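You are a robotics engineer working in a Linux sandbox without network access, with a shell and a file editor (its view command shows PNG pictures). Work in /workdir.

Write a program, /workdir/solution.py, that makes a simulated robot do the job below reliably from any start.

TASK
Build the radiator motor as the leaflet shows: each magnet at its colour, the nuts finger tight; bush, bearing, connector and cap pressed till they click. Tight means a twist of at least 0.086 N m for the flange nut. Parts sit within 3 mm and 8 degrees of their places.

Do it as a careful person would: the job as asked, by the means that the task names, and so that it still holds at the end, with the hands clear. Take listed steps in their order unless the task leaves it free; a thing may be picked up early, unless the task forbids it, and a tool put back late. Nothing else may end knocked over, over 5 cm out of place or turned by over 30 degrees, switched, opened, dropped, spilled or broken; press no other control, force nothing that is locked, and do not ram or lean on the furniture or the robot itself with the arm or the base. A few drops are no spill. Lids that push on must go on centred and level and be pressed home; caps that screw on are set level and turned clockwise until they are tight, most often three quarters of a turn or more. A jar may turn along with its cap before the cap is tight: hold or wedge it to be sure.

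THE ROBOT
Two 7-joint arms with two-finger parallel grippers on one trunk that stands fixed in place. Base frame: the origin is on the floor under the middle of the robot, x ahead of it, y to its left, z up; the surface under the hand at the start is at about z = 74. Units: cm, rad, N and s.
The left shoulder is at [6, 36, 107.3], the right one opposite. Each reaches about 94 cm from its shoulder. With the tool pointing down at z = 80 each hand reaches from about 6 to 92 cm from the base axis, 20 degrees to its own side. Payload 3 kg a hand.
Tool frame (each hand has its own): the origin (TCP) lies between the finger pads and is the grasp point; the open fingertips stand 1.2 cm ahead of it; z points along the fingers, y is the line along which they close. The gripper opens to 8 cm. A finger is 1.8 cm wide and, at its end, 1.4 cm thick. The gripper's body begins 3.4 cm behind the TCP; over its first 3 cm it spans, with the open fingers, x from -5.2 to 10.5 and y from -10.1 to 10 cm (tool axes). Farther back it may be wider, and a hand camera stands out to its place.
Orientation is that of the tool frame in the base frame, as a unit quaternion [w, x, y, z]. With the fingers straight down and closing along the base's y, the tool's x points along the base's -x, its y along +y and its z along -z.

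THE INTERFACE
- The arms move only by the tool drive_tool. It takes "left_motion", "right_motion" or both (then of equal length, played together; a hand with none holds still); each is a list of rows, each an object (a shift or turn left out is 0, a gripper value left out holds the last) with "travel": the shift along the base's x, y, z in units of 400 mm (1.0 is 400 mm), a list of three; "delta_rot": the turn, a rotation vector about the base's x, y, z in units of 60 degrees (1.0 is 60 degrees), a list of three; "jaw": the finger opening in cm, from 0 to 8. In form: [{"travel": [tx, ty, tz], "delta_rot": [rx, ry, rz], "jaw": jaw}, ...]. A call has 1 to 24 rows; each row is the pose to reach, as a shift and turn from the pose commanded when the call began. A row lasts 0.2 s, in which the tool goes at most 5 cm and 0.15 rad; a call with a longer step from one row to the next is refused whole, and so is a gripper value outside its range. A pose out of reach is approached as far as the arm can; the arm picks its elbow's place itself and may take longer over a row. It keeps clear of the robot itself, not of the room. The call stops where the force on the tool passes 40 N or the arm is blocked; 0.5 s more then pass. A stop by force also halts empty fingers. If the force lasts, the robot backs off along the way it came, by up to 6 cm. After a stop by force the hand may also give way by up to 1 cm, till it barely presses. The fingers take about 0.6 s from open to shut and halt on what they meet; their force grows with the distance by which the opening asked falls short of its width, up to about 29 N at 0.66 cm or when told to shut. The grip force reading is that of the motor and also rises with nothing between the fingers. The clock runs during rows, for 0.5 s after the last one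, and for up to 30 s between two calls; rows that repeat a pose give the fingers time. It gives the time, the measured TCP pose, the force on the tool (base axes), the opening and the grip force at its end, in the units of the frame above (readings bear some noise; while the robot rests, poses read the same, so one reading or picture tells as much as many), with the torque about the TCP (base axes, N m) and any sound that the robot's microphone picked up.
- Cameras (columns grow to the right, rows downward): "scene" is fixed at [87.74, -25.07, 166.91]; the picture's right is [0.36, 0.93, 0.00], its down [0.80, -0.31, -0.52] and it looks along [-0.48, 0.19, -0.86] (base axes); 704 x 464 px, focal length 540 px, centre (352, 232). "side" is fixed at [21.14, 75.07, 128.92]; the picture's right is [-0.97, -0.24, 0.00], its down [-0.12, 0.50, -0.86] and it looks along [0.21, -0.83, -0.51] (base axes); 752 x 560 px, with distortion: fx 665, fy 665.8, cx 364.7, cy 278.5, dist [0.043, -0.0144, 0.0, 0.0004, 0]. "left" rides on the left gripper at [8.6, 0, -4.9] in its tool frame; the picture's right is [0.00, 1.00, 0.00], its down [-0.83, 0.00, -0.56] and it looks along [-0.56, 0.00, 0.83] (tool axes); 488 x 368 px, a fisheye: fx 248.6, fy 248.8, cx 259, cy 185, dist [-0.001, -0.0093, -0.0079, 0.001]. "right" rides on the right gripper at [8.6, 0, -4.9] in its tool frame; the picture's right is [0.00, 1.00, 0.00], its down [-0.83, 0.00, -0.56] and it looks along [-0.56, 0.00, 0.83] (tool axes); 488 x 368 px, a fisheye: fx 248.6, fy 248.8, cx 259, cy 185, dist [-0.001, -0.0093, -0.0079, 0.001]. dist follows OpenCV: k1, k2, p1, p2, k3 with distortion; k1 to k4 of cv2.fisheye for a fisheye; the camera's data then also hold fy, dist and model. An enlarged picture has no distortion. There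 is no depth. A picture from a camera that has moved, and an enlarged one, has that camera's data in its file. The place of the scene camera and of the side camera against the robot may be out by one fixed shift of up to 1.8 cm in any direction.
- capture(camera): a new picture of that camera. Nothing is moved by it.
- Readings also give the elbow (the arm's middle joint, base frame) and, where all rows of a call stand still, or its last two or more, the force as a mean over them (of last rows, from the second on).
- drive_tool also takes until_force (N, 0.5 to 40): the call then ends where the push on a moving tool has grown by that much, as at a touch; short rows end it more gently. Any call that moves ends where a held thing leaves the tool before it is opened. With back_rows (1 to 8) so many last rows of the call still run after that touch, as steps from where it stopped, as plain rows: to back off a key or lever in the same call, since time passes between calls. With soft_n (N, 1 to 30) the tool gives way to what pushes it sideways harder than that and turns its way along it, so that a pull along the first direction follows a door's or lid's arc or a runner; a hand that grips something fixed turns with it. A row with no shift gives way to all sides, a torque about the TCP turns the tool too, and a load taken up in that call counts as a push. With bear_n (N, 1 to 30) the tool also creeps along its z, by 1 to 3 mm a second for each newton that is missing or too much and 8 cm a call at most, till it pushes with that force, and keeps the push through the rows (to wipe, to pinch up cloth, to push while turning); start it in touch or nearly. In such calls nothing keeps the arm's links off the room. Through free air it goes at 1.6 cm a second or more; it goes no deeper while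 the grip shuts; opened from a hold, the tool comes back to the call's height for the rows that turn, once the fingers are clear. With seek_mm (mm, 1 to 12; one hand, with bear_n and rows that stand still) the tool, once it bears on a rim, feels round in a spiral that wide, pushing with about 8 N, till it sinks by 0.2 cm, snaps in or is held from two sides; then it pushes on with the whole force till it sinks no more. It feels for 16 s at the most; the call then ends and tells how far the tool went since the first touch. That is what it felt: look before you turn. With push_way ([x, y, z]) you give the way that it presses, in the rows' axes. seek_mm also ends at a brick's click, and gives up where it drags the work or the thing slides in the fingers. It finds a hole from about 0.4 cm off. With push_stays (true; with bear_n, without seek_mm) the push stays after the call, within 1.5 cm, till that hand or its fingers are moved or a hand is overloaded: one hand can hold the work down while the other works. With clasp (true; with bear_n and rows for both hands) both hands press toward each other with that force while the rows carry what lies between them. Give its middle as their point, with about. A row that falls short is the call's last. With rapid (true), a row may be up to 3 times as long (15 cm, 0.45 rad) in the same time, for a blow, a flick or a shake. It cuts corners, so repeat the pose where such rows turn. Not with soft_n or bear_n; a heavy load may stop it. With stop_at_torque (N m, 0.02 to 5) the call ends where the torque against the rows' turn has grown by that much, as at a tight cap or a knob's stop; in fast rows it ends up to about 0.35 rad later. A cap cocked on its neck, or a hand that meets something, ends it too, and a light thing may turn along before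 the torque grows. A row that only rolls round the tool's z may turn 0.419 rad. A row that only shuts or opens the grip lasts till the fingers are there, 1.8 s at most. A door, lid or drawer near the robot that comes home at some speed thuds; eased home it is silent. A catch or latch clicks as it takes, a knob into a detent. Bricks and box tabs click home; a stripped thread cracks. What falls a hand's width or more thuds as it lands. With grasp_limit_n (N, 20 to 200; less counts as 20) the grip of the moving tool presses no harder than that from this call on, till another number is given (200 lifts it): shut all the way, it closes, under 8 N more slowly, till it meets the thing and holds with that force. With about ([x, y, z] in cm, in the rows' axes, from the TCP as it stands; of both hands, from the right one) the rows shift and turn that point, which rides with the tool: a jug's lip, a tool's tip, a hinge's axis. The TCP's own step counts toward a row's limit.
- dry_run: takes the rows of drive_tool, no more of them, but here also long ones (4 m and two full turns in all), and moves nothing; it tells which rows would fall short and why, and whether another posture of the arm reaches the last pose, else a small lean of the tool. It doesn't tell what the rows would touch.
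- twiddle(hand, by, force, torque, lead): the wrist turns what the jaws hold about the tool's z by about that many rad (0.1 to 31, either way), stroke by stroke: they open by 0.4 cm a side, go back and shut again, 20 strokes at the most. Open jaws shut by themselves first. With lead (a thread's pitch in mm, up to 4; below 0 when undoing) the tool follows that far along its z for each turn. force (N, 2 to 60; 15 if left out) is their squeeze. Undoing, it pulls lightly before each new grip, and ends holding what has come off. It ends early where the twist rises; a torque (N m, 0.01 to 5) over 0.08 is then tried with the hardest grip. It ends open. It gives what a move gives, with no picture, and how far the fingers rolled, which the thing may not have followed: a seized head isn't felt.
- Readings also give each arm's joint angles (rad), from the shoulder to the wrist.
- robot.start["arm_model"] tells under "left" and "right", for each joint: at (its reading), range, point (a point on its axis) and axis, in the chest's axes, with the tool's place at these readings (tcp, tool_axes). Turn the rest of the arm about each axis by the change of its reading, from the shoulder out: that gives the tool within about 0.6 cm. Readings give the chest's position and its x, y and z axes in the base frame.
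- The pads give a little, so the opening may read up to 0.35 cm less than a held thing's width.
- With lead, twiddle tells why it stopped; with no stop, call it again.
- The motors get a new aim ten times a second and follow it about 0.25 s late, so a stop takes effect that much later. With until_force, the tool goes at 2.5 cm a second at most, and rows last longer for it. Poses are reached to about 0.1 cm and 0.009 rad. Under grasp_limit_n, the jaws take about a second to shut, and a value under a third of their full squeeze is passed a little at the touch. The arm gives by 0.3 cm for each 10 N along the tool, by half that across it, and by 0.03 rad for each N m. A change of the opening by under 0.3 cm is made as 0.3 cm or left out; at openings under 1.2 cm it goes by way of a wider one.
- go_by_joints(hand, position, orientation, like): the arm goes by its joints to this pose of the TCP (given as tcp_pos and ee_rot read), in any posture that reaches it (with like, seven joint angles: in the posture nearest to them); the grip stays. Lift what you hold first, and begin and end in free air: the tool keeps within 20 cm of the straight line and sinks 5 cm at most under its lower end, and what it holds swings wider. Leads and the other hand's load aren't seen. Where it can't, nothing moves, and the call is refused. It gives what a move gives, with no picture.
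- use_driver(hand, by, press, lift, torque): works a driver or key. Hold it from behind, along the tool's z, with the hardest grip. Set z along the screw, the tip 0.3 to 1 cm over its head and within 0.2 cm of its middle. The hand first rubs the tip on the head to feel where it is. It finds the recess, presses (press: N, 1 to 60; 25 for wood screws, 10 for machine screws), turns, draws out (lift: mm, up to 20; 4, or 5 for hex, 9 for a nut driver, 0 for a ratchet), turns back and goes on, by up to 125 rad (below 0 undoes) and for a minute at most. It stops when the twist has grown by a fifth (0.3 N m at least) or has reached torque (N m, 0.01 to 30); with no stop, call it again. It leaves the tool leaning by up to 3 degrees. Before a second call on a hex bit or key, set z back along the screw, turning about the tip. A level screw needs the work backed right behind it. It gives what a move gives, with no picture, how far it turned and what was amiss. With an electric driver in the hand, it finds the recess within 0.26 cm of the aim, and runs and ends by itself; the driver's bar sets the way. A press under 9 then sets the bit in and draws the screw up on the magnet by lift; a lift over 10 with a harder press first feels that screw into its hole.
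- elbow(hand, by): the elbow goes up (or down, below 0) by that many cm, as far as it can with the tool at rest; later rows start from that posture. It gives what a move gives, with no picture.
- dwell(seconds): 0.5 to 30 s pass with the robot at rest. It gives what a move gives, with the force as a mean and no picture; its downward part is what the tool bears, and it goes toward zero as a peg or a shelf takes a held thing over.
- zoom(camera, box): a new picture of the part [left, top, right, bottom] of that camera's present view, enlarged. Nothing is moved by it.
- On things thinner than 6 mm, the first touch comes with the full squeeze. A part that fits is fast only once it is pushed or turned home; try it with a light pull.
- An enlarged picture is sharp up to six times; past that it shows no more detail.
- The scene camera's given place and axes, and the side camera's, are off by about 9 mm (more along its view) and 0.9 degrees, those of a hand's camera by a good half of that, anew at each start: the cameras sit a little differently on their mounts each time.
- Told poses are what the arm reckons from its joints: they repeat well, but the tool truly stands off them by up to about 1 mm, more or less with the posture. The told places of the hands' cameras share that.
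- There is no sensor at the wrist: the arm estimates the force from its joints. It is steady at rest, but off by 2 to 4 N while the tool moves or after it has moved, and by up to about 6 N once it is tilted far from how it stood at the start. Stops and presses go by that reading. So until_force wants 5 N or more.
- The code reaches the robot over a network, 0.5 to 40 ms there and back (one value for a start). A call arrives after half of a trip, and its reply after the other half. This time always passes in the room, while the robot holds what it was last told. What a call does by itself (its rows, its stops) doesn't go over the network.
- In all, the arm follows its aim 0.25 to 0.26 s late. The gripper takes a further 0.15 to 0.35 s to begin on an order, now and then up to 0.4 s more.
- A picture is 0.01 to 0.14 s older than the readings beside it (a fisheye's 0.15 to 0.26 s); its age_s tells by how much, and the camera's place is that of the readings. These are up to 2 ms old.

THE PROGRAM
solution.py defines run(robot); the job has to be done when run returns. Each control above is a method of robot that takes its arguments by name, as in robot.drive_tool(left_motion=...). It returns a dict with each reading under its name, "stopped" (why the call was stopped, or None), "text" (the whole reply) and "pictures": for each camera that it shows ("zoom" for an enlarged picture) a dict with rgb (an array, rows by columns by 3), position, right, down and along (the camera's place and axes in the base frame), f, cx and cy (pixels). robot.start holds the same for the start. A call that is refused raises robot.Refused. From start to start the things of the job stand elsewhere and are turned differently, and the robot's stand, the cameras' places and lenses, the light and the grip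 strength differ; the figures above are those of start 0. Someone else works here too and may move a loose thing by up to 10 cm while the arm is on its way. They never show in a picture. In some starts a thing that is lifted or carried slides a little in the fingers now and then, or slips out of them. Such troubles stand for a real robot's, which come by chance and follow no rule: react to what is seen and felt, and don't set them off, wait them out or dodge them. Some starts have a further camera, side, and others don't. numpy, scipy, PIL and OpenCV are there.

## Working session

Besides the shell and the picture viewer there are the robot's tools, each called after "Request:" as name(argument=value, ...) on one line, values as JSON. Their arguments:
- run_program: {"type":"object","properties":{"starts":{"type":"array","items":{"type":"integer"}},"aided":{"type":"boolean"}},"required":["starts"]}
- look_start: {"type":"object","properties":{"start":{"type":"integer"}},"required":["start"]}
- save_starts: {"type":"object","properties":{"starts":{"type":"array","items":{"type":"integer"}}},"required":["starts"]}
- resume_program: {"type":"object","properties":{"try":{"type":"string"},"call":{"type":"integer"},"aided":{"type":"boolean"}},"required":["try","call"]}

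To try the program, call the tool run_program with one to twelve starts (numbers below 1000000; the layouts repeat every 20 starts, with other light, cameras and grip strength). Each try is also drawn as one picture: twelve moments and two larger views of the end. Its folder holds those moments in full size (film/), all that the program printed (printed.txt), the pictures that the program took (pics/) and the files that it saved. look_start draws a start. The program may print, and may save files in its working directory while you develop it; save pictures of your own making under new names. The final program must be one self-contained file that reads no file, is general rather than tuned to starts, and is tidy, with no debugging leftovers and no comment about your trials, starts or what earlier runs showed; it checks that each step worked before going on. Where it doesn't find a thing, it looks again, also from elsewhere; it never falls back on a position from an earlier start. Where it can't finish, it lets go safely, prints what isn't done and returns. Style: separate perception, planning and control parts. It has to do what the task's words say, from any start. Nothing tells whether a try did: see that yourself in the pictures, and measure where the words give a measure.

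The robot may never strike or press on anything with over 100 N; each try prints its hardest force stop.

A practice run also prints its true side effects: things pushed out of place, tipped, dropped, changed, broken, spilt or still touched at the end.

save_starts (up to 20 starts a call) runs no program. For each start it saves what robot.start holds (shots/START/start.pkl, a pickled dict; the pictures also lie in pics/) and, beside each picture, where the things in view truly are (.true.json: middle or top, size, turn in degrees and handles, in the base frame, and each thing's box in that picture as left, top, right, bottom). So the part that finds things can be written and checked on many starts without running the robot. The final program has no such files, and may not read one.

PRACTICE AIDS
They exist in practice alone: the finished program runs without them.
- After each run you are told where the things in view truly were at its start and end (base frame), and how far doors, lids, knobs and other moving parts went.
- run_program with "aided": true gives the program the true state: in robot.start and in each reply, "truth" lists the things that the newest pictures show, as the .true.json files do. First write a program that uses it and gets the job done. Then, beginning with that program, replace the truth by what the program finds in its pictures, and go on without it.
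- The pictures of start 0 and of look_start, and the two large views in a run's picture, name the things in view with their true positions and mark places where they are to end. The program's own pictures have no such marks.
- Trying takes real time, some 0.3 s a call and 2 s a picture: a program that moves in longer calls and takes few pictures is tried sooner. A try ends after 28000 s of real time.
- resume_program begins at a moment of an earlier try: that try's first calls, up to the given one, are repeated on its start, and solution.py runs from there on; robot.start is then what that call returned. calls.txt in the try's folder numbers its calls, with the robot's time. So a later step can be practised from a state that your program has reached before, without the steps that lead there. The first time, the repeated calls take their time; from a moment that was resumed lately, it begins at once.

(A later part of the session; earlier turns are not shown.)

```bash
cd /workdir; grep -v "no way" runs/029_start159/notes.txt | grep -n "nut" | head -120 | cut -c1-220 | sed -n 1,200p | grep -v "found\|top nut\|two nut" ; echo; grep -v "no way" runs/029_start159/notes.txt | grep -B22 -A32 "could not be felt" | cut -c1-230
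```

```text
208:[582 v130] CHECK nut [  0.     0.04  -0.     0.98  -0.53 -18.2 ] 0.72
209:[582 v130] >> Fitted: nut.
224:[625 v136] CHECK nut [-0.05  0.02  0.03  3.26 -0.64 52.22] 0.5
225:[625 v136] >> Fitted: nut.
247:[683 v144] >> A nut could not be felt to go tight.
249:[684 v145] CHECK nut [-0.06 -0.04 -0.07 -0.84  1.02 50.15] 0.24
250:[687 v146] CHECK2 nut [-0.   -0.03 -0.01  0.7  -0.07 50.34] 0.23
251:[687 v146] >> The nut does not sit right yet.
272:[751 v155] CHECK nut [ -0.01   0.01  -0.02   0.67   0.41 -13.3 ] 0.6
273:[751 v155] >> Fitted: nut.
274:[751 v155] searching nut 1
303:[850 v169] CHECK nut [-0.01  0.05  0.1   0.08 -1.72 50.19] 0.58
304:[850 v169] >> Fitted: nut.

[625 v136] >> Fitted: nut.
[630 v138] found nut [ 31.8 -31.1  74.6] t0 0.68;
[630 v138] top nut [ 31.81 -31.13  74.11   0.     0.    20.54] 0
[632 v138] stand up 1.21 [20.54 16.   -0.  ] [ 39.94 -31.4   76.81] [60. 12.  0.]
[635 v139] two nut [ 31.8  -31.12  74.1    0.     0.    21.15] [-0.    0.01 -0.01  0.    0.    0.61] 0.78
[637 v139] at grasp [-0.02  0.02  0.04] [ 0.8 -1.   0.2] [21.15 16.   -0.  ]
[639 v139] shut 1.08 38.7 [ 1.1 -1.2  0.3]
[643 v139] put down [-0.07  0.    0.02] [-0.9 -2.6  0.6]
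[650 v141] found nut [ 40.1 -31.2  75.5] t0 0.51;
[650 v141] top nut [ 40.07 -31.18  75.01   0.     0.    60.15] 0
[654 v142] two nut [ 40.07 -31.16  75.03   0.     0.    60.24] [0.02 0.01 0.01 0.   0.   0.08] 0.59
[658 v142] at grasp [ 0.07 -0.01  0.08] [-0.7 -1.3  1.5] [60.24 -0.    0.  ]
[660 v142] shut 1.12 39.1 [-1.  -2.2  1.6]
[665 v143] held [ 0.02 -0.03  0.04] [0.04 0.59 0.27] 0.79
[666 v144] motor [ 0.03  0.01  0.01 -0.24  0.02 -0.01] 0.54
[669 v144] down 0 [ 0.06 -0.02  0.7 ] [-2.4 -3.2  2.1] 1.12
[675 v144] twiddle 0.13 0.81 [ 0.02 -0.07  2.33] ['fingers rolled: 0.0', 'strokes: 0', 'stopped: the jaws are shut, and hold nothing']
[677 v144] twiddle 0.13 0.81 [-0.02  0.02  2.34] ['fingers rolled: 0.0', 'strokes: 0', 'stopped: the jaws are shut, and hold nothing']
[678 v144] twiddle 0.13 0.81 [-0.03  0.02  2.33] ['fingers rolled: 0.0', 'strokes: 0', 'stopped: the jaws are shut, and hold nothing']
[679 v144] twiddle 0.13 0.81 [-0.02  0.02  2.33] ['fingers rolled: 0.0', 'strokes: 0', 'stopped: the jaws are shut, and hold nothing']
[680 v144] twiddle 0.13 0.81 [-0.02  0.02  2.33] ['fingers rolled: 0.0', 'strokes: 0', 'stopped: the jaws are shut, and hold nothing']
[681 v144] twiddle 0.13 0.81 [-0.02  0.02  2.34] ['fingers rolled: 0.0', 'strokes: 0', 'stopped: the jaws are shut, and hold nothing']
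[683 v144] >> A nut could not be felt to go tight.
[684 v145] motor [ 0.05 -0.05  0.03 -0.35  0.    0.11] 0.58
[684 v145] CHECK nut [-0.06 -0.04 -0.07 -0.84  1.02 50.15] 0.24
[687 v146] CHECK2 nut [-0.   -0.03 -0.01  0.7  -0.07 50.34] 0.23
[687 v146] >> The nut does not sit right yet.
[692 v148] found nut [ 35.9 -39.3  75.5] t0 0.61;
[692 v148] top nut [ 35.94 -39.25  75.01   0.     0.    33.24] 0
[694 v148] stand up 1.21 [ 3.24  8.   -0.  ] [ 39.73 -37.32  76.69] [30.  8.  0.]
[697 v149] two nut [ 35.96 -39.25  75.02   0.     0.    33.62] [ 0.02 -0.    0.01  0.    0.    0.38] 0.72
[702 v149] at grasp [-0.02  0.1  -0.01] [-0.1 -1.   0.7] [ 3.62  8.   -0.  ]
[704 v149] shut 1.27 39.1 [ 0.5 -2.1 -0.4]
[708 v149] put down [ 0.04  0.03 -0.02] [-1.5 -0.9  1.4]
[715 v151] found nut [ 40.1 -37.1  75.5] t0 0.54;
[715 v151] top nut [ 40.13 -37.12  75.01   0.     0.     0.36] 0
[719 v152] two nut [ 40.14 -37.1   75.02   0.     0.    -0.18] [ 0.01  0.02  0.02  0.    0.   -0.54] 0.62
[724 v152] at grasp [0.05 0.02 0.02] [-0.3 -1.   1.3] [59.82 -0.    0.  ]
[726 v152] shut 1.12 39.1 [-0.8 -0.7  1.2]
[731 v153] held [0.01 0.01 0.03] [-0.11  0.37 -0.07] 0.78
[732 v154] motor [ 0.03 -0.01  0.01 -0.26  0.02  0.04] 0.55
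[734 v154] down 0 [-0.01 -0.    0.65] [ 0.2 -0.6  0.9] 1.12
[740 v154] twiddle 0.13 0.34 [-0.01 -0.01  1.9 ] ['fingers rolled: 19.024', 'strokes: 7']
[742 v154] twiddle 0.13 0.1 [-0.01 -0.05  1.63] ['fingers rolled: 15.533', 'strokes: 6']
[747 v154] twiddle 0.13 0.04 [-0.02 -0.01  1.65] ['fingers rolled: 3.211', 'strokes: 4', 'stopped: the twist at the wrist rose to the torque asked for']
[748 v154] twiddle 0.15 0.01 [-0.01 -0.05  1.6 ] ['fingers rolled: 2.007', 'strokes: 2']
[751 v155] motor [-0.08 -0.08  0.05 -0.28  0.15  1.13] 0.54
[751 v155] CHECK nut [ -0.01   0.01  -0.02   0.67   0.41 -13.3 ] 0.6
[751 v155] >> Fitted: nut.
[751 v155] searching nut 1
[756 v157] found nut [ 61.8 -11.9  75.7] t104 0.70;
[760 v159] found nut [ 61.8 -11.8  75.7] t97 0.45;
[760 v159] top nut [ 62.25 -11.85  75.78  72.84 -76.29 -67.23] 97
[762 v159] stand up 1.56 [-2.29  8.   -0.  ] [ 46.39 -20.62  76.69] [60. 16.  0.]
[765 v160] two nut [ 62.29 -11.83  75.8   76.76 -81.   -64.75] [-0.01  0.01 -0.04  5.78 -0.73 -0.17] 0.65
```

```bash
cd /workdir; grep -v "no way" runs/029_start154/notes.txt | head -120 | tail -75 | cut -c1-220
```

```text
[156 v50] motor [-0.02  0.09 -0.03 -0.12 -0.02  0.04] 0.68
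[160 v50] down 0 [ 0.   -0.01  1.03] [ 1.3  1.6 -1. ] 0.58
[163 v51] motor [ 0.01  0.08 -0.03 -0.09 -0.07  0.03] 0.67
[163 v51] CHECK red magnet [-0.06 -0.04  0.12 -0.28 -0.    0.06] 0.83
[163 v51] >> Fitted: red magnet.
[167 v52] found blue magnet [31.6 15.8 75.5] t0 0.73;
[168 v53] top blue magnet [ 31.25  15.98  74.05   0.     0.   157.48] 0
[172 v54] two blue magnet [ 31.25  16.    74.03   0.     0.   157.38] [ 0.01 -0.01 -0.02  0.    0.   -0.1 ] 0.78
[174 v54] at grasp [ 0.04 -0.03 -0.05] [0.8 1.3 0.5] [-112.62   -0.      0.  ]
[176 v54] shut 0.54 33.0 [0.9 1.  0.4]
[178 v54] >> The blue magnet did not go in: the left arm was stopped: stopped in row 6 (left hand): the held thing left the tool; the commanded pose is now the measured one.
[182 v55] found
[185 v56] found blue magnet [40.5 27.5 76.4] t0 0.66;
[186 v57] top blue magnet [ 40.49  27.12  74.94   0.     0.   -89.87] 0
[190 v58] two blue magnet [ 40.5   27.1   74.92   0.     0.   -89.96] [ 0.02  0.   -0.02  0.    0.   -0.09] 0.83
[192 v58] at grasp [0.   0.04 0.04] [0.7 1.6 0.4] [ 0.04 -0.    0.  ]
[194 v58] shut 0.58 33.2 [0.7 1.6 0.4]
[199 v59] held [-0.12 -0.    0.12] [-0.24  2.04 -2.95] 0.73
[200 v60] motor [-0.06  0.03 -0.01  0.06 -0.03  0.06] 0.67
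[205 v60] down 0 [-0.03  0.02  1.04] [0.8 3.2 0.4] 0.52
[208 v61] motor [-0.06 -0.    0.02  0.08 -0.09  0.07] 0.66
[208 v61] CHECK blue magnet [-0.02  0.04  0.06  0.25 -0.04  0.38] 0.78
[208 v61] >> Fitted: blue magnet.
[208 v61] searching blue magnet 0
[208 v61] searching blue magnet 0
[212 v62] found
[216 v64] puzzle [65.32 29.92 74.93] 1.2
[216 v64] found
[218 v64] swung left [32.4, 29.2, 125.3] [0.25 0.73 0.   1.22 0.33 1.56 0.69] [-0.  0.  0. -0.  0.  0. -0.] [0.11 0.  ]
[220 v65] found
[223 v66] found
[227 v67] found
[230 v68] found
[233 v69] found
[236 v70] found
[236 v70] searching blue magnet 1
[241 v71] found
[241 v71] searching blue magnet 0
[246 v73] puzzle [ 37.92 -32.81  74.93] 1.2
[246 v73] found
[249 v74] found
[252 v75] found
[255 v76] found
[258 v77] found
[262 v79] puzzle [ 84.13 -19.34  74.93] 1.2
[262 v79] found
[265 v80] found
[268 v81] found
[271 v82] found
[274 v83] found
[277 v84] found
[281 v85] found
[284 v86] found
[287 v87] found
[290 v88] found
[294 v90] puzzle [65.09 35.76 74.93] 3.5
[295 v91] puzzle [64.9  27.22 74.93] 3.4
[296 v92] puzzle [70.89 45.83 74.93] 1.2
[296 v92] found
[299 v93] found
[302 v94] found
[306 v96] puzzle [69.9  42.94 74.93] 7.7
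[306 v96] found
[306 v96] TRACE Traceback (most recent call last):
  File "solution.py", line 2738, in _build2
    try: _build(self)
         ~~~~~~^^^^^^
  File "solution.py", line 2526, in build
    self.add(name, seats)
    ~~~~~~~~^^^^^^^^^^^^^
  File "solution.py", line 2544, in add
    hold = self.handler.fetch(name, seats)
  File "solution.py", line 2324, in fetch
    candidates, tool = [thing] if thing else self.scout.find(name), None
                                             ~~~~~~~~~~~~~~~^^^^^^
```

```bash
cd /workdir; grep -n "left the tool" runs/029_start154/replies.txt | head; grep -n "hold nothing" runs/029_start159/replies.txt | head -3; cat rp.py; sed -n 1,400p src/h_job.py
```

```text
2348:stopped in row 6 (left hand): the held thing left the tool; the commanded pose is now the measured one
10295:stopped: the jaws are shut, and hold nothing
10341:stopped: the jaws are shut, and hold nothing
10366:stopped: the jaws are shut, and hold nothing
import sys,re
txt=open(f'/workdir/runs/{sys.argv[1]}/replies.txt').read(); a,b=int(sys.argv[2]),int(sys.argv[3])
for m in re.split(r'\n(?=#\d+ )',txt):
    n=int(m[1:m.index(' ')])
    if a<=n<=b:
        L=m.split('\n'); side='left' if "left" in L[0] else 'right'
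        d={l.split(':')[0]:l.split(':',1)[1].strip() for l in L[1:] if ':' in l}
        if 'zoom' in L[0]: print(L[0][:14]); continue
        print(L[0][:150].replace('drive_tool ','').replace("'",''),*[d.get(f'{side}_{k}','') for k in ('tcp_pos','force','opening','joint angles','elbow')],*[l[:170] for l in L[1:] if l.startswith(('stopped','heard','every','stops')) or 'short' in l])


# =============================================================================
# Control: both arms over the bench
# =============================================================================

# Where a hand is to go, its opening there, how far a held part hangs below it, and the pose it will go on to.
Trip = collections.namedtuple("Trip", "target jaw hang onward", defaults=[None, 0.0, None])


def trip_home(arm):
    """The trip to where an arm waits."""
    return Trip(pose((40, 38 * arm.sign, 104), attitude(0)), WIDE_OPEN)


class Crew:
    """The two arms, of which one works over the bench while the other waits at its side."""

    # Until the housing is found, the hands keep high and the wall is taken to stand close by.
    BLIND_HEIGHT, BLIND_ROOM = 104, [(WALL, pose((50, 8, TABLE_HEIGHT)))]

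    def __init__(self, robot):
        self.link = Link(robot)
        self.arms = [Arm(self.link, side) for side in ("left", "right")]
        self.bench = self.busy = None

    @property
    def cruise(self):
        return self.bench.housing[2, 3] + CRUISE if self.bench else self.BLIND_HEIGHT

    def space(self, arm, without=None):
        return Space(self.bench.bodies(without) if self.bench else self.BLIND_ROOM, arm.sign)

    def arms_for(self, point):
        """The arms that may work at a point, the handier first."""
        arms = [arm for arm in self.arms if arm.sign * point[1] > -16]
        return sorted(arms, key=lambda arm: -arm.sign * point[1] - 6 * (arm is self.busy))

    def park(self, arm):
        """Takes an empty hand to where it waits; if the way is barred, it first goes back the way that it came."""
        if arm.trail and self.way(arm, arm.angles, arm.tool, trip_home(arm), urgent=True) is None:
            note("retrace", arm.side, arm.angles)
            arm.retrace()
        self.steer(arm, trip_home(arm))

    def claim(self, arm):
        """Sends the other arm aside."""
        if self.busy not in (None, arm):
            self.park(self.busy)
        self.busy = arm

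    def way(self, arm, angles, start, trip, urgent=False):
        """The poses up, the stages across and the poses down for a trip, and the posture at its end; None if barred.

        If it is urgent, the way across may in the last resort be one leap of the joints, made higher up.
        """
        room = Space(self.bench.bodies() + self.bench.ground(), arm.sign) if self.bench else self.space(arm)
        beyond = [] if trip.onward is None else path([trip.target, trip.onward], arm.sign)
        opening = max(arm.opening, trip.jaw or 0)
        for lift in (0, 5, 12) if urgent else (0,):
            means = arm.linkage.leap if lift else arm.linkage.stages
            legs = route(start, trip.target, opening, self.space(arm), self.cruise + trip.hang + lift)
            if legs:
                up, across, down = legs
                risen = arm.linkage.rise(angles, up, room, urgent or np.array_equal(angles, arm.angles))
                staged = risen is not None and means(risen, across, down + beyond, room)
                if staged:
                    note_leap(lift, arm, trip.target)
                    return up, staged[0], down, staged[1]
        note("no way", arm.side, start[:3, 3], trip.target[:3, 3], wrist_angles(trip.target, arm.sign) / DEG, angles)
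        return None

    def reaches(self, arm, *trips, back=False):
        """Whether an arm can make these trips in turn and, if that is asked, get back to where it waits."""
        angles, ends = arm.angles, [trip.target if trip.onward is None else trip.onward for trip in trips]
        for start, trip in zip([arm.tool] + ends, trips + (trip_home(arm),) if back else trips):
            way = self.way(arm, angles, start, trip)
            if way is None:
                return False
            angles = way[-1]
        return arm.reaches(*ends)

    def travel(self, arm, trip):
        self.claim(arm)
        self.steer(arm, trip)

    def steer(self, arm, trip):
        """Makes a trip; the way across is planned anew from the posture in which the arm gets to its height."""
        for _ in range(2):
            way = self.way(arm, arm.angles, arm.tool, trip, urgent=True)
            if way is None:
                raise Trouble(f"there is no free way for the {arm.side} hand")
            up, stages, down, _ = way
            if not up or arm.error(up[-1])[0] < 1:
                break
            arm.go(up)
        for postures, poses in stages:
            for posture in postures:
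                arm.swing(poses[0], posture)
            if len(poses) > 1 or trip.jaw is not None and abs(trip.jaw - arm.opening) > 0.3:
                arm.go(poses, trip.jaw)
        if down:
            arm.go(down)
        arm.trail = stages[-1][1] + down
        note_drift(arm, way[3], trip.onward)


class Scout:
    """Goes and looks: at the bench, at loose parts and at the motor."""

    # Middles, in the housing's frame, of the patches in which the bench is searched.
    PATCHES = ((-12, 8), (14, 8), (14, 36), (-12, 36), (-12, -18), (17, -18), (17, -45), (-12, -45))

    def __init__(self, crew):
        self.crew = crew
        self.red_marks = None

    @property
    def bench(self):
        return self.crew.bench

    def survey(self):
        """Finds the housing and the leaflet, calibrates both cameras and lists the loose parts."""
        crew = self.crew
        left, right = crew.arms
        crew.park(right)
        crew.park(left)
        (left_pose, left_views), (right_pose, right_views) = map(self.calibrate, crew.arms)
        left.bias = (right_pose - left_pose)[:3, 3]
        for view in left_views:
            view.tool = shifted(view.tool, left.bias)
            view.set_mount(left.mount)
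        housing = pose(right_pose[:3, 3], turn(heading(left_pose[:3, 0] + right_pose[:3, 0]) * Z))
        crew.park(right)
        sides = [arm.look(apply(self.bench.leaflet, (4, arm.sign * 15, 7)), 22) for arm in crew.arms]
        crew.bench = Bench(housing, find_leaflet([left_views[0], right_views[0]] + sides, housing))
        self.red_marks = red_marks(left_views[1:] + right_views[1:], housing)
        note("bench", show(housing), show(crew.bench.leaflet), left.bias, self.red_marks)
        self.sweep(self.PATCHES[4:] + self.PATCHES[:4], 33)

    def overview(self, arm):
        """A wide view of the bench and the housing's rough pose in it."""
        for x, y, height in ((50, 0, 41), (46, 10, 38), (46, -10, 38), (42, 0, 45)):
            point = vec(x, y, TABLE_HEIGHT + MAT_HEIGHT)
            self.crew.travel(arm, Trip(viewpoint(point, height, 0, 26 * DEG, CAMERA_LEAN - 26 * DEG)))
            view = arm.look(point, 30)
            housing = find_housing(view, point[2])
            if housing is not None:
                return view, housing
        raise Trouble("the housing was not found")

    def calibrate(self, arm):
        """Sets the arm's camera mount; returns the housing's pose as that arm reckons it, and the views."""
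        overview, housing = self.overview(arm)
        if self.bench is None:
            self.crew.bench = Bench(housing, find_leaflet([overview], housing))
        for offset in (0, 15, -15):
            middle, views = apply(housing, 3 * Z), []
            for yaw, lean, distance in ((0, 34, 26), (-45, 5, 22), (45, -5, 22), (135, 5, 22)):
                tool = viewpoint(middle, distance, arm.sign * (offset - yaw) * DEG, lean * DEG)
                self.crew.travel(arm, Trip(tool, WIDE_OPEN))
                views.append(arm.look(middle, 8.5))
            arm.mount, housing, match = calibrate(views, housing)
            note("calibrated", arm.side, show(housing), round(match, 2))
            if match > 0.45:
                housing[2, 3] = self.feel_level(arm, housing)
                arm.mount, housing, _ = calibrate(views, housing, 0.02)
                note("recalibrated", arm.side, show(housing), show(inverse(MOUNT) @ arm.mount))
                overview.set_mount(arm.mount)
                return housing, [overview] + views
        raise Trouble(f"the {arm.side} camera could not be calibrated")

    def feel_level(self, arm, housing):
        """The mat's height in the arm's reckoning, from a light touch of the fingertips on the housing's rim."""
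        tool = pose(apply(housing, (-4.96, 0, RIM + TIP)), attitude(0))
        self.crew.travel(arm, Trip(shifted(tool, 1.5 * Z), 0))
        touched = not arm.creep(-2.4 * Z, 0.8, 6)
        if touched:
            arm.press(7)
        error = (arm.tool - tool)[2, 3]
        note("felt", touched, error, arm.force)
        arm.move(shifted(tool, 3 * Z))
        return housing[2, 3] + (error if touched and abs(error) < 0.6 else 0)

    def go_over(self, arm, point, distance, yaw=None, without=None):
        """Takes the camera to where it looks down on a point."""
        yaw = heading(point - SHOULDERS[arm.sign]) - arm.sign * 0.3 if yaw is None else yaw
        self.crew.claim(arm)
        for parked in (False, True):
            if parked:
                self.crew.park(arm)
            tools = lookouts(point, distance, yaw, self.crew.space(arm, without), self.crew.cruise - 1.5)
            for tool in itertools.islice(tools, 12):
                if self.crew.reaches(arm, Trip(tool, WIDE_OPEN)):
                    return self.crew.travel(arm, Trip(tool, WIDE_OPEN))
        raise Trouble(f"the {arm.side} camera cannot get a view")

    def explore(self, arm, point, half, name=None):
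        """Brings the list of things round a point up to date; returns the new ones.

        With a name, it looks no further than the close neighbours once such a part is found.
        """
        bench, tried = self.bench, []
        for thing in bench.loose:
            thing.views = []
        scan = Scan(arm.look(point, half), bench)
        for thing in scan.missing(bench.loose):
            note("gone", thing.name, thing.middle)
            bench.loose.remove(thing)
            bench.puzzles.append(thing.middle)
        bench.puzzles = [place for place in bench.puzzles if flat_distance(place, point) > 3]
        found = scan.recognise(scan.zone(point, 1.3 * half), LOOKS[:2])
        bench.loose += found
        while len(tried) < 16:
            within = 6 if any(thing.name == name for thing in found) else 1.5 * half
            blobs = ranked((-flat_distance(place, point), place, reach) for place, reach in scan.blobs()
                           if all(flat_distance(place, other) > 1 for other in tried))
            if not blobs or -blobs[0][0] > within:
                break
            _, place, reach = blobs[0]
            tried.append(place)
            close = Scan(arm.look(place, np.clip(reach + 1.8, 3.3, 10)), bench)
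            close.hide([(thing.shape, thing.pose) for thing in bench.loose], 0.3)
            things = close.recognise(close.zone(place, reach + 0.7))
            scan.hide([(thing.shape, thing.pose) for thing in things], 0.4)
            found += things
            bench.loose += things
            bench.puzzles = [other for other in bench.puzzles if flat_distance(other, place) > 2]
            if not things:
                note("puzzle", place, round(reach, 1))
                bench.puzzles.append(place)
        note("found", *[f"{t.name} {t.middle.round(1)} t{t.tilt / DEG:.0f} {t.score:.2f};" for t in found])
        return found

    def sweep(self, patches, distance, name=None, yaw=None):
        """Explores patches of the bench, till a part of that name is known."""
        for x, y in patches:
            point = apply(self.bench.housing, (x, y, 0))
            arm = self.crew.arms_for(point)[0]
            try:
                self.go_over(arm, point, distance, yaw)
                self.explore(arm, point, 0.53 * distance)
            except Trouble:
                note("patch left out", point)
                continue
            if any(thing.name == name for thing in self.bench.loose):
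                return

    def find(self, name):
        """The known parts of a name; if there is none, the bench is searched again, from other places too."""
        grid = [(x, y) for y in range(-50, 50, 16) for x in (-15, 1, 21) if x < 10 or abs(y) > 15]
        for patches, distance, yaw in (([], 0, None), (self.PATCHES, 31, 0.5), ([], 0, -0.5), (grid, 21, None)):
            parts = [thing for thing in self.bench.loose if thing.name == name]
            if not parts:
                note("searching", name, len(self.bench.puzzles))
                self.bench.doubt_surplus()
                puzzles = [self.bench.local(place)[:2] for place in self.bench.puzzles[::-1][:12]]
                self.sweep(patches or puzzles, distance or 20, name, yaw)
                parts = [thing for thing in self.bench.loose if thing.name == name]
            if parts:
                return parts
        raise Trouble(f"no {name} was found")

    def inspect(self, arm, thing, yaw):
        """Looks for a thing afresh from close above; returns it as it lies now, or None if it is not there."""
        try:
            self.go_over(arm, thing.middle, 20 + 1.3 * max(thing.shape.radius - 3, 0), yaw, thing)
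        finally:
            self.bench.loose.remove(thing)
        found = self.explore(arm, thing.middle, 13, thing.name)
        near = ranked((5 - flat_distance(other.middle, thing.middle), other)
                      for other in found if other.name == thing.name)
        if not near or near[0][0] < 0:
            return None
        thing = near[0][1]
        if thing.name not in SMALL:
            thing.views = [arm.look(thing.middle, thing.shape.radius + 1.5)]
            others = self.bench.near(thing.middle, 10, thing)
            thing.pose = locate(thing.views, thing.kind, thing.middle, 0.7, self.bench, others, thing.pose).pose
        note("top", thing.name, show(thing.pose), round(thing.tilt / DEG))
        return thing

    def confirm(self, arm, thing):
        """Refines a thing's pose with a slanting view from the waiting hand; returns whether it held."""
        views = thing.views[:1] + [arm.look(thing.middle, thing.shape.radius + 1)]
        others = self.bench.near(thing.middle, 10, thing)
        if self.bench.on_motor(thing):
            found = fit_perched(views, thing.kind, thing.pose, others)
        else:
            found = locate(views, thing.kind, thing.middle, 0.5, self.bench, others, thing.pose)
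        change = inverse(thing.pose) @ found.pose
        note("two", thing.name, show(found.pose), show(change), round(found.match, 2))
        if found.match < 0.3:
            raise Trouble(f"the {thing.name} is not where it was")
        thing.pose = found.pose
        return np.linalg.norm(change[:3, 3]) < 0.8 and np.linalg.norm(turn_of(change[:3, :3])) < 12 * DEG

    def see_held(self, hold):
        """Updates the pose of a part in the hand."""
        arm, shape = hold.arm, hold.thing.shape
        middle = apply(hold.pose, shape.middle)
        view = arm.look(middle, shape.radius + 0.8)
        found = fit_held(view, shape, hold.inside, self.bench.near(middle, 8))
        inside = inverse(view.tool) @ found.pose
        note("held", (inside - hold.inside)[:3, 3], show(inside @ inverse(hold.inside))[3:], round(found.match, 2))
        if found.match < 0.25:
            raise Trouble(f"the {hold.thing.name} is not seen in the hand")
        hold.inside = inside

    def see_motor(self, arm, shape, T):
        """A view of the motor, which a part at T may hide, and the housing's pose in it."""
        view = arm.look(apply(self.bench.housing, 4 * Z), 8.5)
        found = fit_motor(view, self.bench, [(shape, T)])
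        note("motor", show(inverse(self.bench.housing) @ found.pose), round(found.match, 2))
        return view, found.pose if found.match > 0.25 else self.bench.housing

    def check(self, arm, name, seat, slack):
        """Whether a part that was let go is seen to sit in its seat; if not, it is listed as loose again."""
        bench, thing = self.bench, Thing(name, self.bench.housing @ seat)
        view, housing = self.see_motor(arm, thing.shape, thing.pose)
        others = [(bench.motor(), housing)]
        found = fit_seated(view, thing.kind, housing @ seat, others)
        note("CHECK", name, show(inverse(housing @ seat) @ found.pose), round(found.match, 2))
        if not sits(found, housing @ seat, slack):
            self.go_over(arm, thing.middle, 20, arm.yaw + np.pi / 2)
            thing.views = [arm.look(thing.middle, thing.shape.radius + 2), view]
            found = fit_perched(thing.views, thing.kind, found.pose, others)
            note("CHECK2", name, show(inverse(housing @ seat) @ found.pose), round(found.match, 2))
        if sits(found, housing @ seat, slack):
            return True
        if found.match > 0.3:
            thing.pose = found.pose
            bench.loose.append(thing)
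        return False


# =============================================================================
# Control: handling parts
# =============================================================================

def trip_down(tool, height, thing, inside):
    """The trip that brings a held thing to that height over the tool pose at which it is to be let go."""
    hang = max(apply(inside, thing.shape.points)[:, 2].max() - TIP, 0)
    return Trip(shifted(tool, height * Z), None, hang, tool)


class Hold:
    """A part in a hand, with its pose in the tool frame."""

    def __init__(self, arm, thing, grip):
        self.arm, self.thing, self.grip = arm, thing, grip
        self.inside = inverse(arm.tool) @ thing.pose

    @property
    def pose(self):
        return self.arm.tool @ self.inside

    @property
    def intact(self):
        least = self.grip.shut + 0.12 if self.thing.kind in SOFT else max(self.grip.width - 0.45, 0.15)
        return least < self.arm.opening < self.grip.width + 0.25

    def tool_for(self, T):
        return T @ inverse(self.inside)


class Handler:
    """Takes parts, sets them upright where needed, and lets them go."""

    def __init__(self, crew, scout):
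        self.crew, self.scout = crew, scout
        self.hold = None
        self.tried = []  # tool poses from which the part has been shoved or could not be taken
        self.placed = []  # tool poses at which it has been set down

    @property
    def bench(self):
        return self.crew.bench

    def fetch(self, name, seats):
        """Takes a part of that name with a grip in which it can go to one of the seats."""
        thing, failures, self.tried, self.placed = None, 0, [], []
        for _ in range(30):
            candidates, tool = [thing] if thing else self.scout.find(name), None
            try:
                if thing is None:
                    arm, thing = self.single_out(candidates, seats)
                    if thing is None:
                        continue
                arm, grip, set_down = self.plan(arm, thing, seats)
                if grip is None:
                    self.shove(arm, thing)
                    thing = None
                    continue
                tool = thing.pose @ grip.tool
                if self.approach(arm, thing, grip):
                    self.take(arm, thing, grip)
                    if set_down is None:
                        return self.hold
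                    self.put_down(set_down)
```

```bash
cd /workdir; sed -n 400,800p src/h_job.py
```

```text
                    self.put_down(set_down)
                    self.placed.append(set_down)
                    thing = None
            except Trouble as trouble:
                print(f"The {name} has to be taken again: {trouble}.")
                self.recover()
                thing, failures = None, failures + 1
                self.tried += [] if tool is None else [tool]
                if failures > 8:
                    break
        raise Trouble(f"the {name} could not be taken")

    def single_out(self, things, seats):
        """The arm and the part to go for, seen afresh; the part is None if it has gone from its place."""
        middle = self.bench.housing[:3, 3]
        options = []
        for thing in things:
            for rank, arm in enumerate(self.crew.arms_for(thing.middle)):
                grips = Planner(self.bench, thing, arm.sign).direct_grips(seats)
                yaw = wrist_angles(thing.pose @ grips[0][1].tool, arm.sign)[0] if grips else None
                options.append((100 * bool(grips) - 15 * rank - flat_distance(thing.middle, middle), arm, thing, yaw))
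        _, arm, thing, yaw = ranked(options)[0]
        if self.bench.on_motor(thing):
            return self.crew.busy, thing
        return arm, self.scout.inspect(arm, thing, yaw)

    def plan(self, first, thing, seats):
        """The arm, its grip (None if there is none) and, unless the part can go straight on, where to set it down."""
        arms = [first] + [arm for arm in self.crew.arms_for(thing.middle) if arm is not first]
        for shunned, arm in itertools.product((self.tried, []) if self.tried else ([],), arms):
            planner = Planner(self.bench, thing, arm.sign)
            for _, grip in unlike(planner.direct_grips(seats), thing, shunned)[:4]:
                if self.crew.reaches(arm, self.trip_to_grip(arm, thing, grip)):
                    return arm, grip, None
            moves = itertools.islice(self.moves(arm, planner, shunned), 100)
            for grip, tool in preferred(moves, lambda move: self.promising(arm, planner, *move, seats)):
                trips = self.trip_to_grip(arm, thing, grip), trip_down(tool, 1.5, thing, inverse(grip.tool))
                if self.crew.reaches(arm, *trips, back=True):
                    note("stand up", round(grip.width, 2), wrist_angles(thing.pose @ grip.tool, arm.sign) / DEG, tool[:3, 3], wrist_angles(tool, arm.sign) / DEG)
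                    return arm, grip, tool
        return first, None, None

    def moves(self, arm, planner, shunned):
        """Grips within the arm's reach, each with tool poses for letting go that have not been used before."""
        for _, grip, lean, height in unlike(planner.tipping_grips(), planner.thing, shunned)[:20]:
            if self.crew.reaches(arm, self.trip_to_grip(arm, planner.thing, grip)):
                tools = (tool for tool in planner.set_downs(grip, lean, height)
                         if not alike(tool, self.placed, 3, 20 * DEG))
                yield from ((grip, tool) for tool in itertools.islice(tools, 24))

    def promising(self, arm, planner, grip, tool, seats):
        """Whether the arm can go on with a part that it lets go of at that tool pose."""
        thing, grips = planner.prospects(tool @ inverse(grip.tool), seats)
        trips = (self.trip_to_grip(arm, thing, next_grip) for next_grip in grips[:8:2])
        return any(self.crew.way(arm, arm.angles, arm.tool, trip) for trip in trips)

    def shove(self, arm, thing):
        """Pushes a part aside with the shut fingers."""
        shoves = [] if self.bench.on_motor(thing) else Planner(self.bench, thing, arm.sign).shoves()
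        for _, first, last in [shove for shove in shoves if not alike(shove[1], self.tried, 1, 14 * DEG)][:24]:
            trip = Trip(first @ pose(-3.5 * Z), 0, onward=first)
            if self.crew.reaches(arm, trip, back=True):
                self.tried.append(first)
                self.crew.travel(arm, trip)
                if arm.creep((first - arm.tool)[:3, 3], 2.0):
                    arm.creep((last - first)[:3, 3], 2.0)
                    thing.pose = shifted(thing.pose, 0.8 * (arm.tool - first)[:3, 3])
                    arm.move(shifted(arm.tool, 0.1 * (first - last)[:3, 3]))
                note("shoved", thing.name, first[:3, 3], arm.tool[:3, 3], arm.force)
                return arm.move(arm.tool @ pose(-3.5 * Z))
        raise Trouble("there is no room for the fingers")

    def trip_to_grip(self, arm, thing, grip):
        """The trip that ends just short of a grip, with the fingers wide enough apart to let the part be seen."""
        tool, wide = thing.pose @ grip.tool, max(grip.opened, min(2 * thing.shape.radius, 4))
        waiting = tool @ pose(-3.5 * Z)
        return Trip(waiting, wide if self.crew.space(arm).room(waiting, wide) > 0.3 else grip.opened, onward=tool)

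    def approach(self, arm, thing, grip):
        """Brings the hand just short of a grip; returns whether the part proves to lie so that the grip holds good."""
        self.crew.travel(arm, self.trip_to_grip(arm, thing, grip))
        planner = Planner(self.bench, thing, arm.sign)
        return self.scout.confirm(arm, thing) and planner.fits(thing.pose @ grip.tool, grip.opened)

    def take(self, arm, thing, grip):
        tool = thing.pose @ grip.tool
        clear = min(TIP - apply(inverse(grip.tool), thing.shape.points)[:, 2].min() + 0.4, 3)
        arm.move(tool @ pose(-clear * Z), jaw=grip.opened)
        arm.settle(tool @ pose(-clear * Z), 0.06, 2)
        if not arm.creep((tool - arm.tool)[:3, 3], 1.3):
            short = -(inverse(tool) @ arm.tool)[2, 3]
            note("blocked", (inverse(tool) @ arm.tool)[:3, 3], arm.force)
            if short > 0.22:
                arm.move(tool @ pose(-3.5 * Z))
                raise Trouble("the fingers met something on their way down")
            tool = tool @ pose(-(max(short, 0) + 0.08) * Z)
        arm.settle(tool, 0.05, 2)
        note("at grasp", (inverse(tool) @ arm.tool)[:3, 3], arm.force, wrist_angles(tool, arm.sign) / DEG)
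        hold = Hold(arm, thing, grip)
        arm.grasp(grip.shut)
        note("shut", arm.opening, arm.read("grasp_force"), arm.force)
        if not hold.intact:
            arm.grip(grip.opened)
            arm.move(tool @ pose(-3.5 * Z))
            raise Trouble("the fingers did not close on it as planned")
        self.bench.loose.remove(thing)
        self.hold = hold

    def let_go(self, back):
        """Takes the load off the hand, opens it and draws it back along the fingers."""
        hold, self.hold = self.hold, None
        hold.arm.relieve()
        hold.arm.grip(hold.grip.opened)
        hold.arm.move(hold.arm.tool @ pose(-back * Z))

    def put_down(self, tool):
        hold = self.hold
        self.crew.travel(hold.arm, trip_down(tool, 1.5, hold.thing, hold.inside))
        self.lower(tool)

    def lower(self, tool):
        """Lets go of the held part at a tool pose just below, or where it comes to rest on the way."""
        hold = self.hold
        hold.arm.creep((tool - hold.arm.tool)[:3, 3], 1.2, 7)
        note("put down", (hold.arm.tool - tool)[:3, 3], hold.arm.force)
        hold.thing.pose = hold.pose
        self.bench.loose.append(hold.thing)
        self.let_go(3.5)

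    def put_aside(self):
        """Sets the held part down on a free spot."""
        hold = self.hold
        arm, thing, grip = hold.arm, hold.thing, Grip(inverse(hold.inside), hold.grip.width)
        planner = Planner(self.bench, thing, arm.sign)
        merit, *release = planner.release(hold.inside, release_leans(grip.width))
        for tool in itertools.islice(planner.set_downs(grip, *release), 16) if merit is not None else ():
            if self.crew.reaches(arm, trip_down(tool, 1.5, thing, hold.inside), back=True):
                return self.put_down(tool)
        raise Trouble("there is no free spot within reach")

    def put_below(self):
        """Sets the held part down on whatever is right below it."""
        tool, lowest = self.hold.arm.tool, apply(self.hold.pose, self.hold.thing.shape.points)[:, 2].min()
        self.lower(shifted(tool, (self.bench.level(tool[:3, 3]) - lowest) * Z))

    def recover(self):
        """Frees the hand after a mishap: a part still held is set down, one that fell is looked for below."""
        for set_down in (self.put_aside, self.put_aside, self.put_below):
            if self.hold and self.hold.intact:
                try:
                    set_down()
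                except Trouble as trouble:
                    print(f"The part was not set down as planned: {trouble}.")
        hold, self.hold = self.hold, None
        if hold:
            hold.thing.pose = pose((*hold.pose[:2, 3], self.bench.housing[2, 3]))
            self.bench.loose.append(hold.thing)


# =============================================================================
# Control: building the motor
# =============================================================================

class Builder:
    """Works through the leaflet."""

    # Offsets along the tool's x and y to try in turn; the camera judges a held part less well along x.
    PROBES = ((0, 0), (0, 0), (0.12, 0), (-0.12, 0), (0, 0.12), (0, -0.12), (0.24, 0), (-0.24, 0))
    TWISTS = (0.13, 0.15)  # N m, to run a nut down and to make sure of it
    THREAD_PITCH = 0.1

    def __init__(self, robot):
        self.crew = Crew(robot)
        self.scout = Scout(self.crew)
        self.handler = Handler(self.crew, self.scout)
        self.steps = leaflet_steps(QUARTERS[:2])  # only a list of what is to do, till the marks have been seen

    @property
    def bench(self):
        return self.crew.bench

    def build(self):
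        self.scout.survey()
        self.steps = leaflet_steps(self.scout.red_marks)
        for name, seats in self.steps:
            while seats:
                self.add(name, seats)
                print(f"Fitted: {name}.")

    def left_over(self):
        return [f"{len(seats)} x {name}" for name, seats in self.steps if seats]

    def withdraw(self):
        """Sets down what is still held and takes the hands clear."""
        try:
            self.handler.recover()
            if self.crew.busy:
                self.crew.park(self.crew.busy)
        except Trouble as trouble:
            print(f"The hand could not be taken all the way back: {trouble}.")

    def add(self, name, seats):
        """Builds a part into one of the seats, and strikes that seat from the list."""
        for _ in range(6):
            hold = self.handler.fetch(name, seats)
            try:
                seat, index, fast = self.install(hold, seats)
                if self.scout.check(hold.arm, name, seat, 2 if fast else 1):
                    self.bench.built.append(Thing(name, seat))
                    del seats[index]
                    return
                print(f"The {name} does not sit right yet.")
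            except Trouble as trouble:
                print(f"The {name} did not go in: {trouble}.")
                self.handler.recover()
        raise Trouble(f"the {name} would not go in")

    def install(self, hold, seats):
        """Brings the held part into a seat; returns that seat, its index and whether the part proved fast in it.

        A part that leaves the fingers just over its seat may still have come to sit there.
        """
        seat, index, trip = self.choose_seat(hold, seats)
        try:
            self.crew.travel(hold.arm, trip)
            return seat, index, self.fasten(hold, seat)
        except Trouble as trouble:
            if hold.intact or flat_distance(hold.pose[:3, 3], (self.bench.housing @ seat)[:3, 3]) > 2:
                raise
            print(f"The {hold.thing.name} was let go too early: {trouble}.")
            self.handler.hold = None
            return seat, index, False

    def choose_seat(self, hold, seats):
        """A seat that the held part can be brought to, its index and the trip there."""
        seatings = Planner(self.bench, hold.thing, hold.arm.sign).seatings(seats, hold.grip)
        way = WAYS[hold.thing.kind]
        for _, seat, index in seatings[:16]:
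            tool = hold.tool_for(shifted(self.bench.housing @ seat, way.release * Z))
            trip = trip_down(tool, way.entry + 1.2 - way.release, hold.thing, hold.inside)
            if self.crew.reaches(hold.arm, trip):
                return seat, index, trip
        raise Trouble("the hand has no room at the seat")

    def fasten(self, hold, seat):
        """Lowers the held part into its seat and lets go; returns whether it clicked or was felt to go tight."""
        snaps = self.crew.link.snaps
        seated = self.engage(hold, seat)
        if hold.thing.kind == "nut":
            return self.tighten(hold, seated)
        if hold.thing.kind in SNAP_FITS:
            return self.snap_in(hold, seated, snaps)
        self.handler.let_go(4.5)
        return False

    def snap_in(self, hold, seated, snaps):
        """Presses the held part ever harder till a click is added to that count; returns whether one was."""
        arm, link = hold.arm, self.crew.link
        for force in (12, 21, 28):
            arm.press(force)
            note("press", force, (hold.pose - seated)[:3, 3], arm.force, link.snaps - snaps)
            if link.snaps > snaps:
                break
        self.handler.let_go(4.5)
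        if link.snaps == snaps:
            self.push_home(arm, hold.thing, seated, snaps)
        if link.snaps == snaps:
            print(f"No click was heard from the {hold.thing.name}.")
        return link.snaps > snaps

    def engage(self, hold, seat):
        """Lowers the held part till it has entered its seat; returns the seat's pose as this arm sees it."""
        arm, way = hold.arm, WAYS[hold.thing.kind]
        for k, (x, y) in enumerate(self.PROBES):
            if k < 2 or not hold.intact:
                self.scout.see_held(hold)
                seated = self.scout.see_motor(arm, hold.thing.shape, hold.pose)[1] @ seat
            lowest = shifted(hold.tool_for(self.bench.housing @ seat), way.release * Z)
            if self.crew.space(arm).room(lowest, hold.grip.width) < -0.1:
                raise Trouble("it has slid too far in the fingers")
            tool = hold.tool_for(seated) @ pose((x, y, 0))
            if way.aside:
                outward = 0.3 * bearing(heading((seated - self.bench.housing)[:3, 3]))
                arm.settle(shifted(tool, outward + (way.entry + 0.25) * Z), 0.1, 2)
                arm.creep((way.aside - (arm.tool - tool)[2, 3]) * Z, 0.8)
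            arm.settle(shifted(tool, (way.entry + 0.25 if way.aside is None else (arm.tool - tool)[2, 3]) * Z))
            arm.creep(((tool - arm.tool)[2, 3] + way.release - 0.08) * Z, 1.0 if way.entry > 2 else 0.6)
            height = (arm.tool - tool)[2, 3]
            note("down", k, (arm.tool - tool)[:3, 3], arm.force, arm.opening)
            if height < way.engaged:
                return seated
            arm.move(shifted(tool, (way.entry + 0.6) * Z))
        raise Trouble("it stays on the edge of its seat")

    def push_home(self, arm, thing, seated, snaps):
        """Presses on a part with the fingertips till it clicks."""
        tool = pose(apply(seated, (thing.shape.points[:, 2].max() + TIP) * Z), attitude(arm.yaw))
        arm.move(shifted(tool, 3 * Z), jaw=1.3 if thing.kind == "bearing" else 0)
        arm.move(shifted(tool, 1.3 * Z))
        arm.creep(-1.4 * Z, 0.8)
        arm.press(20)
        arm.press(30)
        if self.crew.link.snaps == snaps:
            arm.creep(-0.25 * Z, 0.5, 12)
        note("pushed", (arm.tool - tool)[:3, 3], arm.force, self.crew.link.snaps - snaps)
        arm.relieve()
        arm.move(shifted(tool, 4 * Z))
        arm.grip(5)

    def tighten(self, hold, seated):
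        """Runs the nut down its stud, easing it back if it jams on the way; returns whether it went tight."""
        arm = hold.arm
        self.handler.hold = None
        arm.relieve()
        arm.grip(hold.grip.opened)
        height, tight, wrist_roll = (hold.pose - seated)[2, 3], False, arm.angles[6]
        for _ in range(6):
            height, stopped = self.turn_nut(arm, seated, height, 25, self.TWISTS[0])
            if stopped and height > 0.3:
                height, _ = self.turn_nut(arm, seated, height, -4, self.TWISTS[1])
            elif stopped:
                self.turn_nut(arm, seated, height, 2, self.TWISTS[1])
                tight = True
                break
        arm.move(shifted(arm.tool, 4.5 * Z))
        arm.unwind(wrist_roll)
        if not tight:
            print("A nut could not be felt to go tight.")
        return tight

    def turn_nut(self, arm, seated, height, by, twist):
        """Turns a nut that stands that high over its seat; returns its new height and whether the twist rose."""
        place = apply(seated, (GRIPS["nut"][0].tool[2, 3] + max(height, 0.1)) * Z)
        arm.settle(pose(place, attitude(arm.yaw)))
        reply = self.crew.link.call("twiddle", hand=arm.side, by=by, force=15, torque=twist,
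                                    lead=np.sign(by) * 10 * self.THREAD_PITCH)
        height -= np.sign(by) * self.THREAD_PITCH * abs(reply["fingers rolled"]) / (2 * np.pi)
        note("twiddle", twist, round(height, 2), (arm.tool - seated)[:3, 3], extra(reply))
        if by < 0:
            arm.grip(GRIPS["nut"][0].opened)
        return height, "twist" in (reply["stopped"] or "")


def run(robot):
    builder = Builder(robot)
    try:
        builder.build()
    except Exception as error:  # whatever ends the job early, the hands are still freed and the rest is reported
        print(f"Stopped: {error}. Not fitted: {', '.join(builder.left_over())}.")
    builder.withdraw()
```

```bash
cd /workdir; N=$(awk 'NR<=2348 && /^#[0-9]+ /{n=$1} END{print substr(n,2)}' runs/029_start154/replies.txt); echo $N; python3 rp.py 029_start154 $((N-8)) $((N+3)); echo; M=$(awk 'NR<=10295 && /^#[0-9]+ /{n=$1} END{print substr(n,2)}' runs/029_start159/replies.txt); echo $M; python3 rp.py 029_start159 $((M-10)) $((M+12))
```

```text
178
#170 {left_motion: (8, [4.07, 1.84, -0.26], 4.0)} [34.22, 13.73, 86.92] [0.5, 0.5, -0.9] 4.0 [0.829, -0.12, -0.175, 2.854, -0.045, 0.41, -1.269] [9.92, 33.81, 139.61]
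#171 {left_motion: (8, [-2.79, 2.23, -5.95], None)} [31.41, 16.0, 80.97] [1.4, 1.1, 0.9] 4.0 [0.831, 0.049, -0.154, 2.948, 0.024, 0.141, -1.312] [13.51, 29.72, 138.49]
#172 zoom {'ca
#173 {left_motion: (4, [0.01, -0.03, -2.47], 1.4)} [31.45, 15.93, 78.45] [0.2, 1.5, 1.0] 1.4 [0.833, 0.171, -0.086, 2.916, 0.284, 0.056, -1.503] [15.6, 26.5, 136.99]
#174 {left_motion: (4, [-0.03, 0.04, -0.98], None), until_force: 8} [31.41, 16.02, 77.52] [0.8, 1.3, 0.5] 1.4 [0.773, 0.215, -0.023, 2.908, 0.312, 0.019, -1.527] [16.71, 25.81, 136.4]
#175 {left_motion: (2, [0.0, 0.0, 0.0], 0.0), grasp_limit_n: 20} [31.41, 16.03, 77.52] [0.6, 1.4, 0.7] 0.58 [0.773, 0.215, -0.023, 2.908, 0.312, 0.019, -1.527] [16.71, 25.81, 136.4]
#176 {left_motion: (2, [0.0, 0.0, 0.0], 0.0), grasp_limit_n: 200} [31.42, 16.02, 77.52] [0.9, 1.0, 0.4] 0.54 [0.773, 0.215, -0.023, 2.908, 0.312, 0.019, -1.527] [16.71, 25.81, 136.4]
#177 dry_run {left_motion: (1, [16.32, -12.98, 3.18], None)}      every row is in reach
#178 {left_motion: (9, [2.74, -2.16, 11.68], None)} [32.38, 15.18, 83.69] [1.6, 3.4, -0.9] 0.0 [0.941, -0.051, -0.288, 2.923, -0.054, 0.265, -1.26] [11.59, 32.31, 139.3] stopped in row 6 (left hand): the held thing left the tool; the commanded pose is now the measured one
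#179 dry_run {left_motion: (1, [-0.41, -4.18, 4.35], None)}      every row is in reach
#180 {left_motion: (7, [1.81, -1.43, 3.2], None)} [34.22, 13.77, 86.82] [-0.1, 1.1, 0.7] 0.0 [0.925, -0.12, -0.279, 2.857, -0.084, 0.401, -1.241] [10.3, 34.1, 139.62]
#181 {left_motion: (7, [-2.25, -2.77, 1.22], 8.0)} [31.92, 11.0, 88.12] [1.4, 1.8, -1.3] 7.99 [0.925, 0.012, -0.037, 2.587, -0.37, 0.969, -0.405] [11.4, 29.3, 138.82]

675
#665 zoom {'ca
#666 zoom {'ca
#667 {right_motion: (1, [0.0, 0.1, -0.86], None)} [55.88, -11.63, 83.86] [-0.6, -1.3, 0.9] 1.12 [0.419, 0.396, 0.035, 2.21, -0.023, 0.527, -0.841] [24.0, -27.71, 133.29]
#668 {right_motion: (1, [0.05, 0.03, -0.03], None)} [55.96, -11.58, 83.79] [-1.3, -0.8, 0.6] 1.12 [0.421, 0.401, 0.033, 2.197, -0.026, 0.541, -0.838] [24.1, -27.6, 133.21]
#669 {right_motion: (11, [0.0, 0.0, -1.21], None), until_force: 8} [56.0, -11.61, 83.36] [-2.4, -3.2, 2.1] 1.12 [0.419, 0.412, 0.033, 2.197, -0.026, 0.531, -0.838] [24.3, -27.5, 133.0] stopped in row 7 (right hand): the force on the tool changed by as much as was asked; the commanded pose now lies on the row's line, as far along as the tool got
#670 {right_motion: (2, [0.0, 0.0, 0.0], 2.01)} [56.01, -11.59, 83.47] [-0.9, -1.2, 1.4] 2.01 [0.419, 0.41, 0.033, 2.197, -0.026, 0.532, -0.838] [24.3, -27.5, 133.0]
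#671 {right_motion: (1, [-0.04, 0.07, 0.05], None)} [55.95, -11.48, 83.58] [0.1, -1.2, 0.8] 2.01 [0.421, 0.407, 0.035, 2.199, -0.026, 0.534, -0.836] [24.2, -27.49, 133.1]
#672 {right_motion: (1, [0.01, -0.03, -0.05], None)} [55.95, -11.48, 83.57] [0.1, -1.2, 0.7] 2.01 [0.421, 0.407, 0.035, 2.199, -0.026, 0.534, -0.836] [24.21, -27.51, 133.01]
#673 {right_motion: (1, [0.01, -0.03, -0.04], None)} [55.94, -11.49, 83.45] [-0.6, -1.1, 1.3] 2.01 [0.421, 0.41, 0.035, 2.199, -0.026, 0.531, -0.836] [24.31, -27.52, 132.97]
#674 {right_motion: (1, [0.02, -0.02, 0.05], None)} [56.0, -11.6, 83.52] [-1.4, -2.1, 0.8] 2.01 [0.421, 0.41, 0.033, 2.192, -0.028, 0.546, -0.836] [24.31, -27.52, 132.97]
#675 twiddle {hand: right, by: 25, force: 15, torque: 0.13, lead: np.float64(1.0)} [55.99, -11.6, 83.54] [-1.2, -2.1, 0.8] 0.0 [0.421, 0.41, 0.033, 2.192, -0.028, 0.546, -0.836] [24.31, -27.52, 132.97] stopped: the jaws are shut, and hold nothing
#676 {right_motion: (1, [-0.02, 0.08, -0.02], None)} [55.96, -11.51, 83.56] [-0.9, -2.1, 0.7] 0.0 [0.421, 0.407, 0.035, 2.199, -0.026, 0.532, -0.836] [24.2, -27.6, 133.1]
#677 twiddle {hand: right, by: 25, force: 15, torque: 0.13, lead: np.float64(1.0)} [55.95, -11.51, 83.55] [-0.8, -2.1, 0.6] 0.0 [0.421, 0.407, 0.035, 2.199, -0.026, 0.534, -0.836] [24.2, -27.6, 133.1] stopped: the jaws are shut, and hold nothing
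#678 twiddle {hand: right, by: 25, force: 15, torque: 0.13, lead: np.float64(1.0)} [55.94, -11.51, 83.54] [-0.9, -2.1, 0.6] 0.0 [0.421, 0.407, 0.035, 2.199, -0.026, 0.534, -0.836] [24.19, -27.61, 133.01] stopped: the jaws are shut, and hold nothing
#679 twiddle {hand: right, by: 25, force: 15, torque: 0.13, lead: np.float64(1.0)} [55.95, -11.51, 83.54] [-0.8, -2.1, 0.6] 0.0 [0.421, 0.407, 0.035, 2.199, -0.026, 0.534, -0.836] [24.19, -27.61, 133.01] stopped: the jaws are shut, and hold nothing
#680 twiddle {hand: right, by: 25, force: 15, torque: 0.13, lead: np.float64(1.0)} [55.95, -11.51, 83.54] [-0.8, -2.1, 0.7] 0.0 [0.421, 0.407, 0.035, 2.199, -0.026, 0.534, -0.836] [24.19, -27.61, 133.01] stopped: the jaws are shut, and hold nothing
#681 twiddle {hand: right, by: 25, force: 15, torque: 0.13, lead: np.float64(1.0)} [55.95, -11.51, 83.55] [-0.9, -2.2, 0.6] 0.0 [0.421, 0.407, 0.035, 2.199, -0.026, 0.534, -0.836] [24.19, -27.61, 133.01] stopped: the jaws are shut, and hold nothing
#682 {right_motion: (5, [0.0, 0.0, 4.5], None)} [55.92, -11.51, 88.0] [0.5, -1.3, 0.5] 0.0 [0.414, 0.309, 0.042, 2.203, -0.023, 0.627, -0.84] [21.91, -28.7, 134.9]
#683 {right_motion: (1, [0.0, 0.0, 0.0], None)} [55.92, -11.51, 87.99] [0.6, -1.3, 0.5] 0.0 [0.414, 0.311, 0.042, 2.203, -0.023, 0.627, -0.84] [21.91, -28.7, 134.9]
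#684 zoom {'ca
#685 dry_run {right_motion: (2, [-4.0, 1.04, 5.24], None)}      every row is in reach
#686 {right_motion: (15, [-4.0, 1.04, 5.24], 8.0)} [51.9, -10.45, 93.27] [-2.3, -2.4, 1.2] 8.0 [0.461, 0.075, 0.052, 2.447, -0.948, 0.419, -1.532] [15.31, -30.92, 138.2]
#687 zoom {'ca
```

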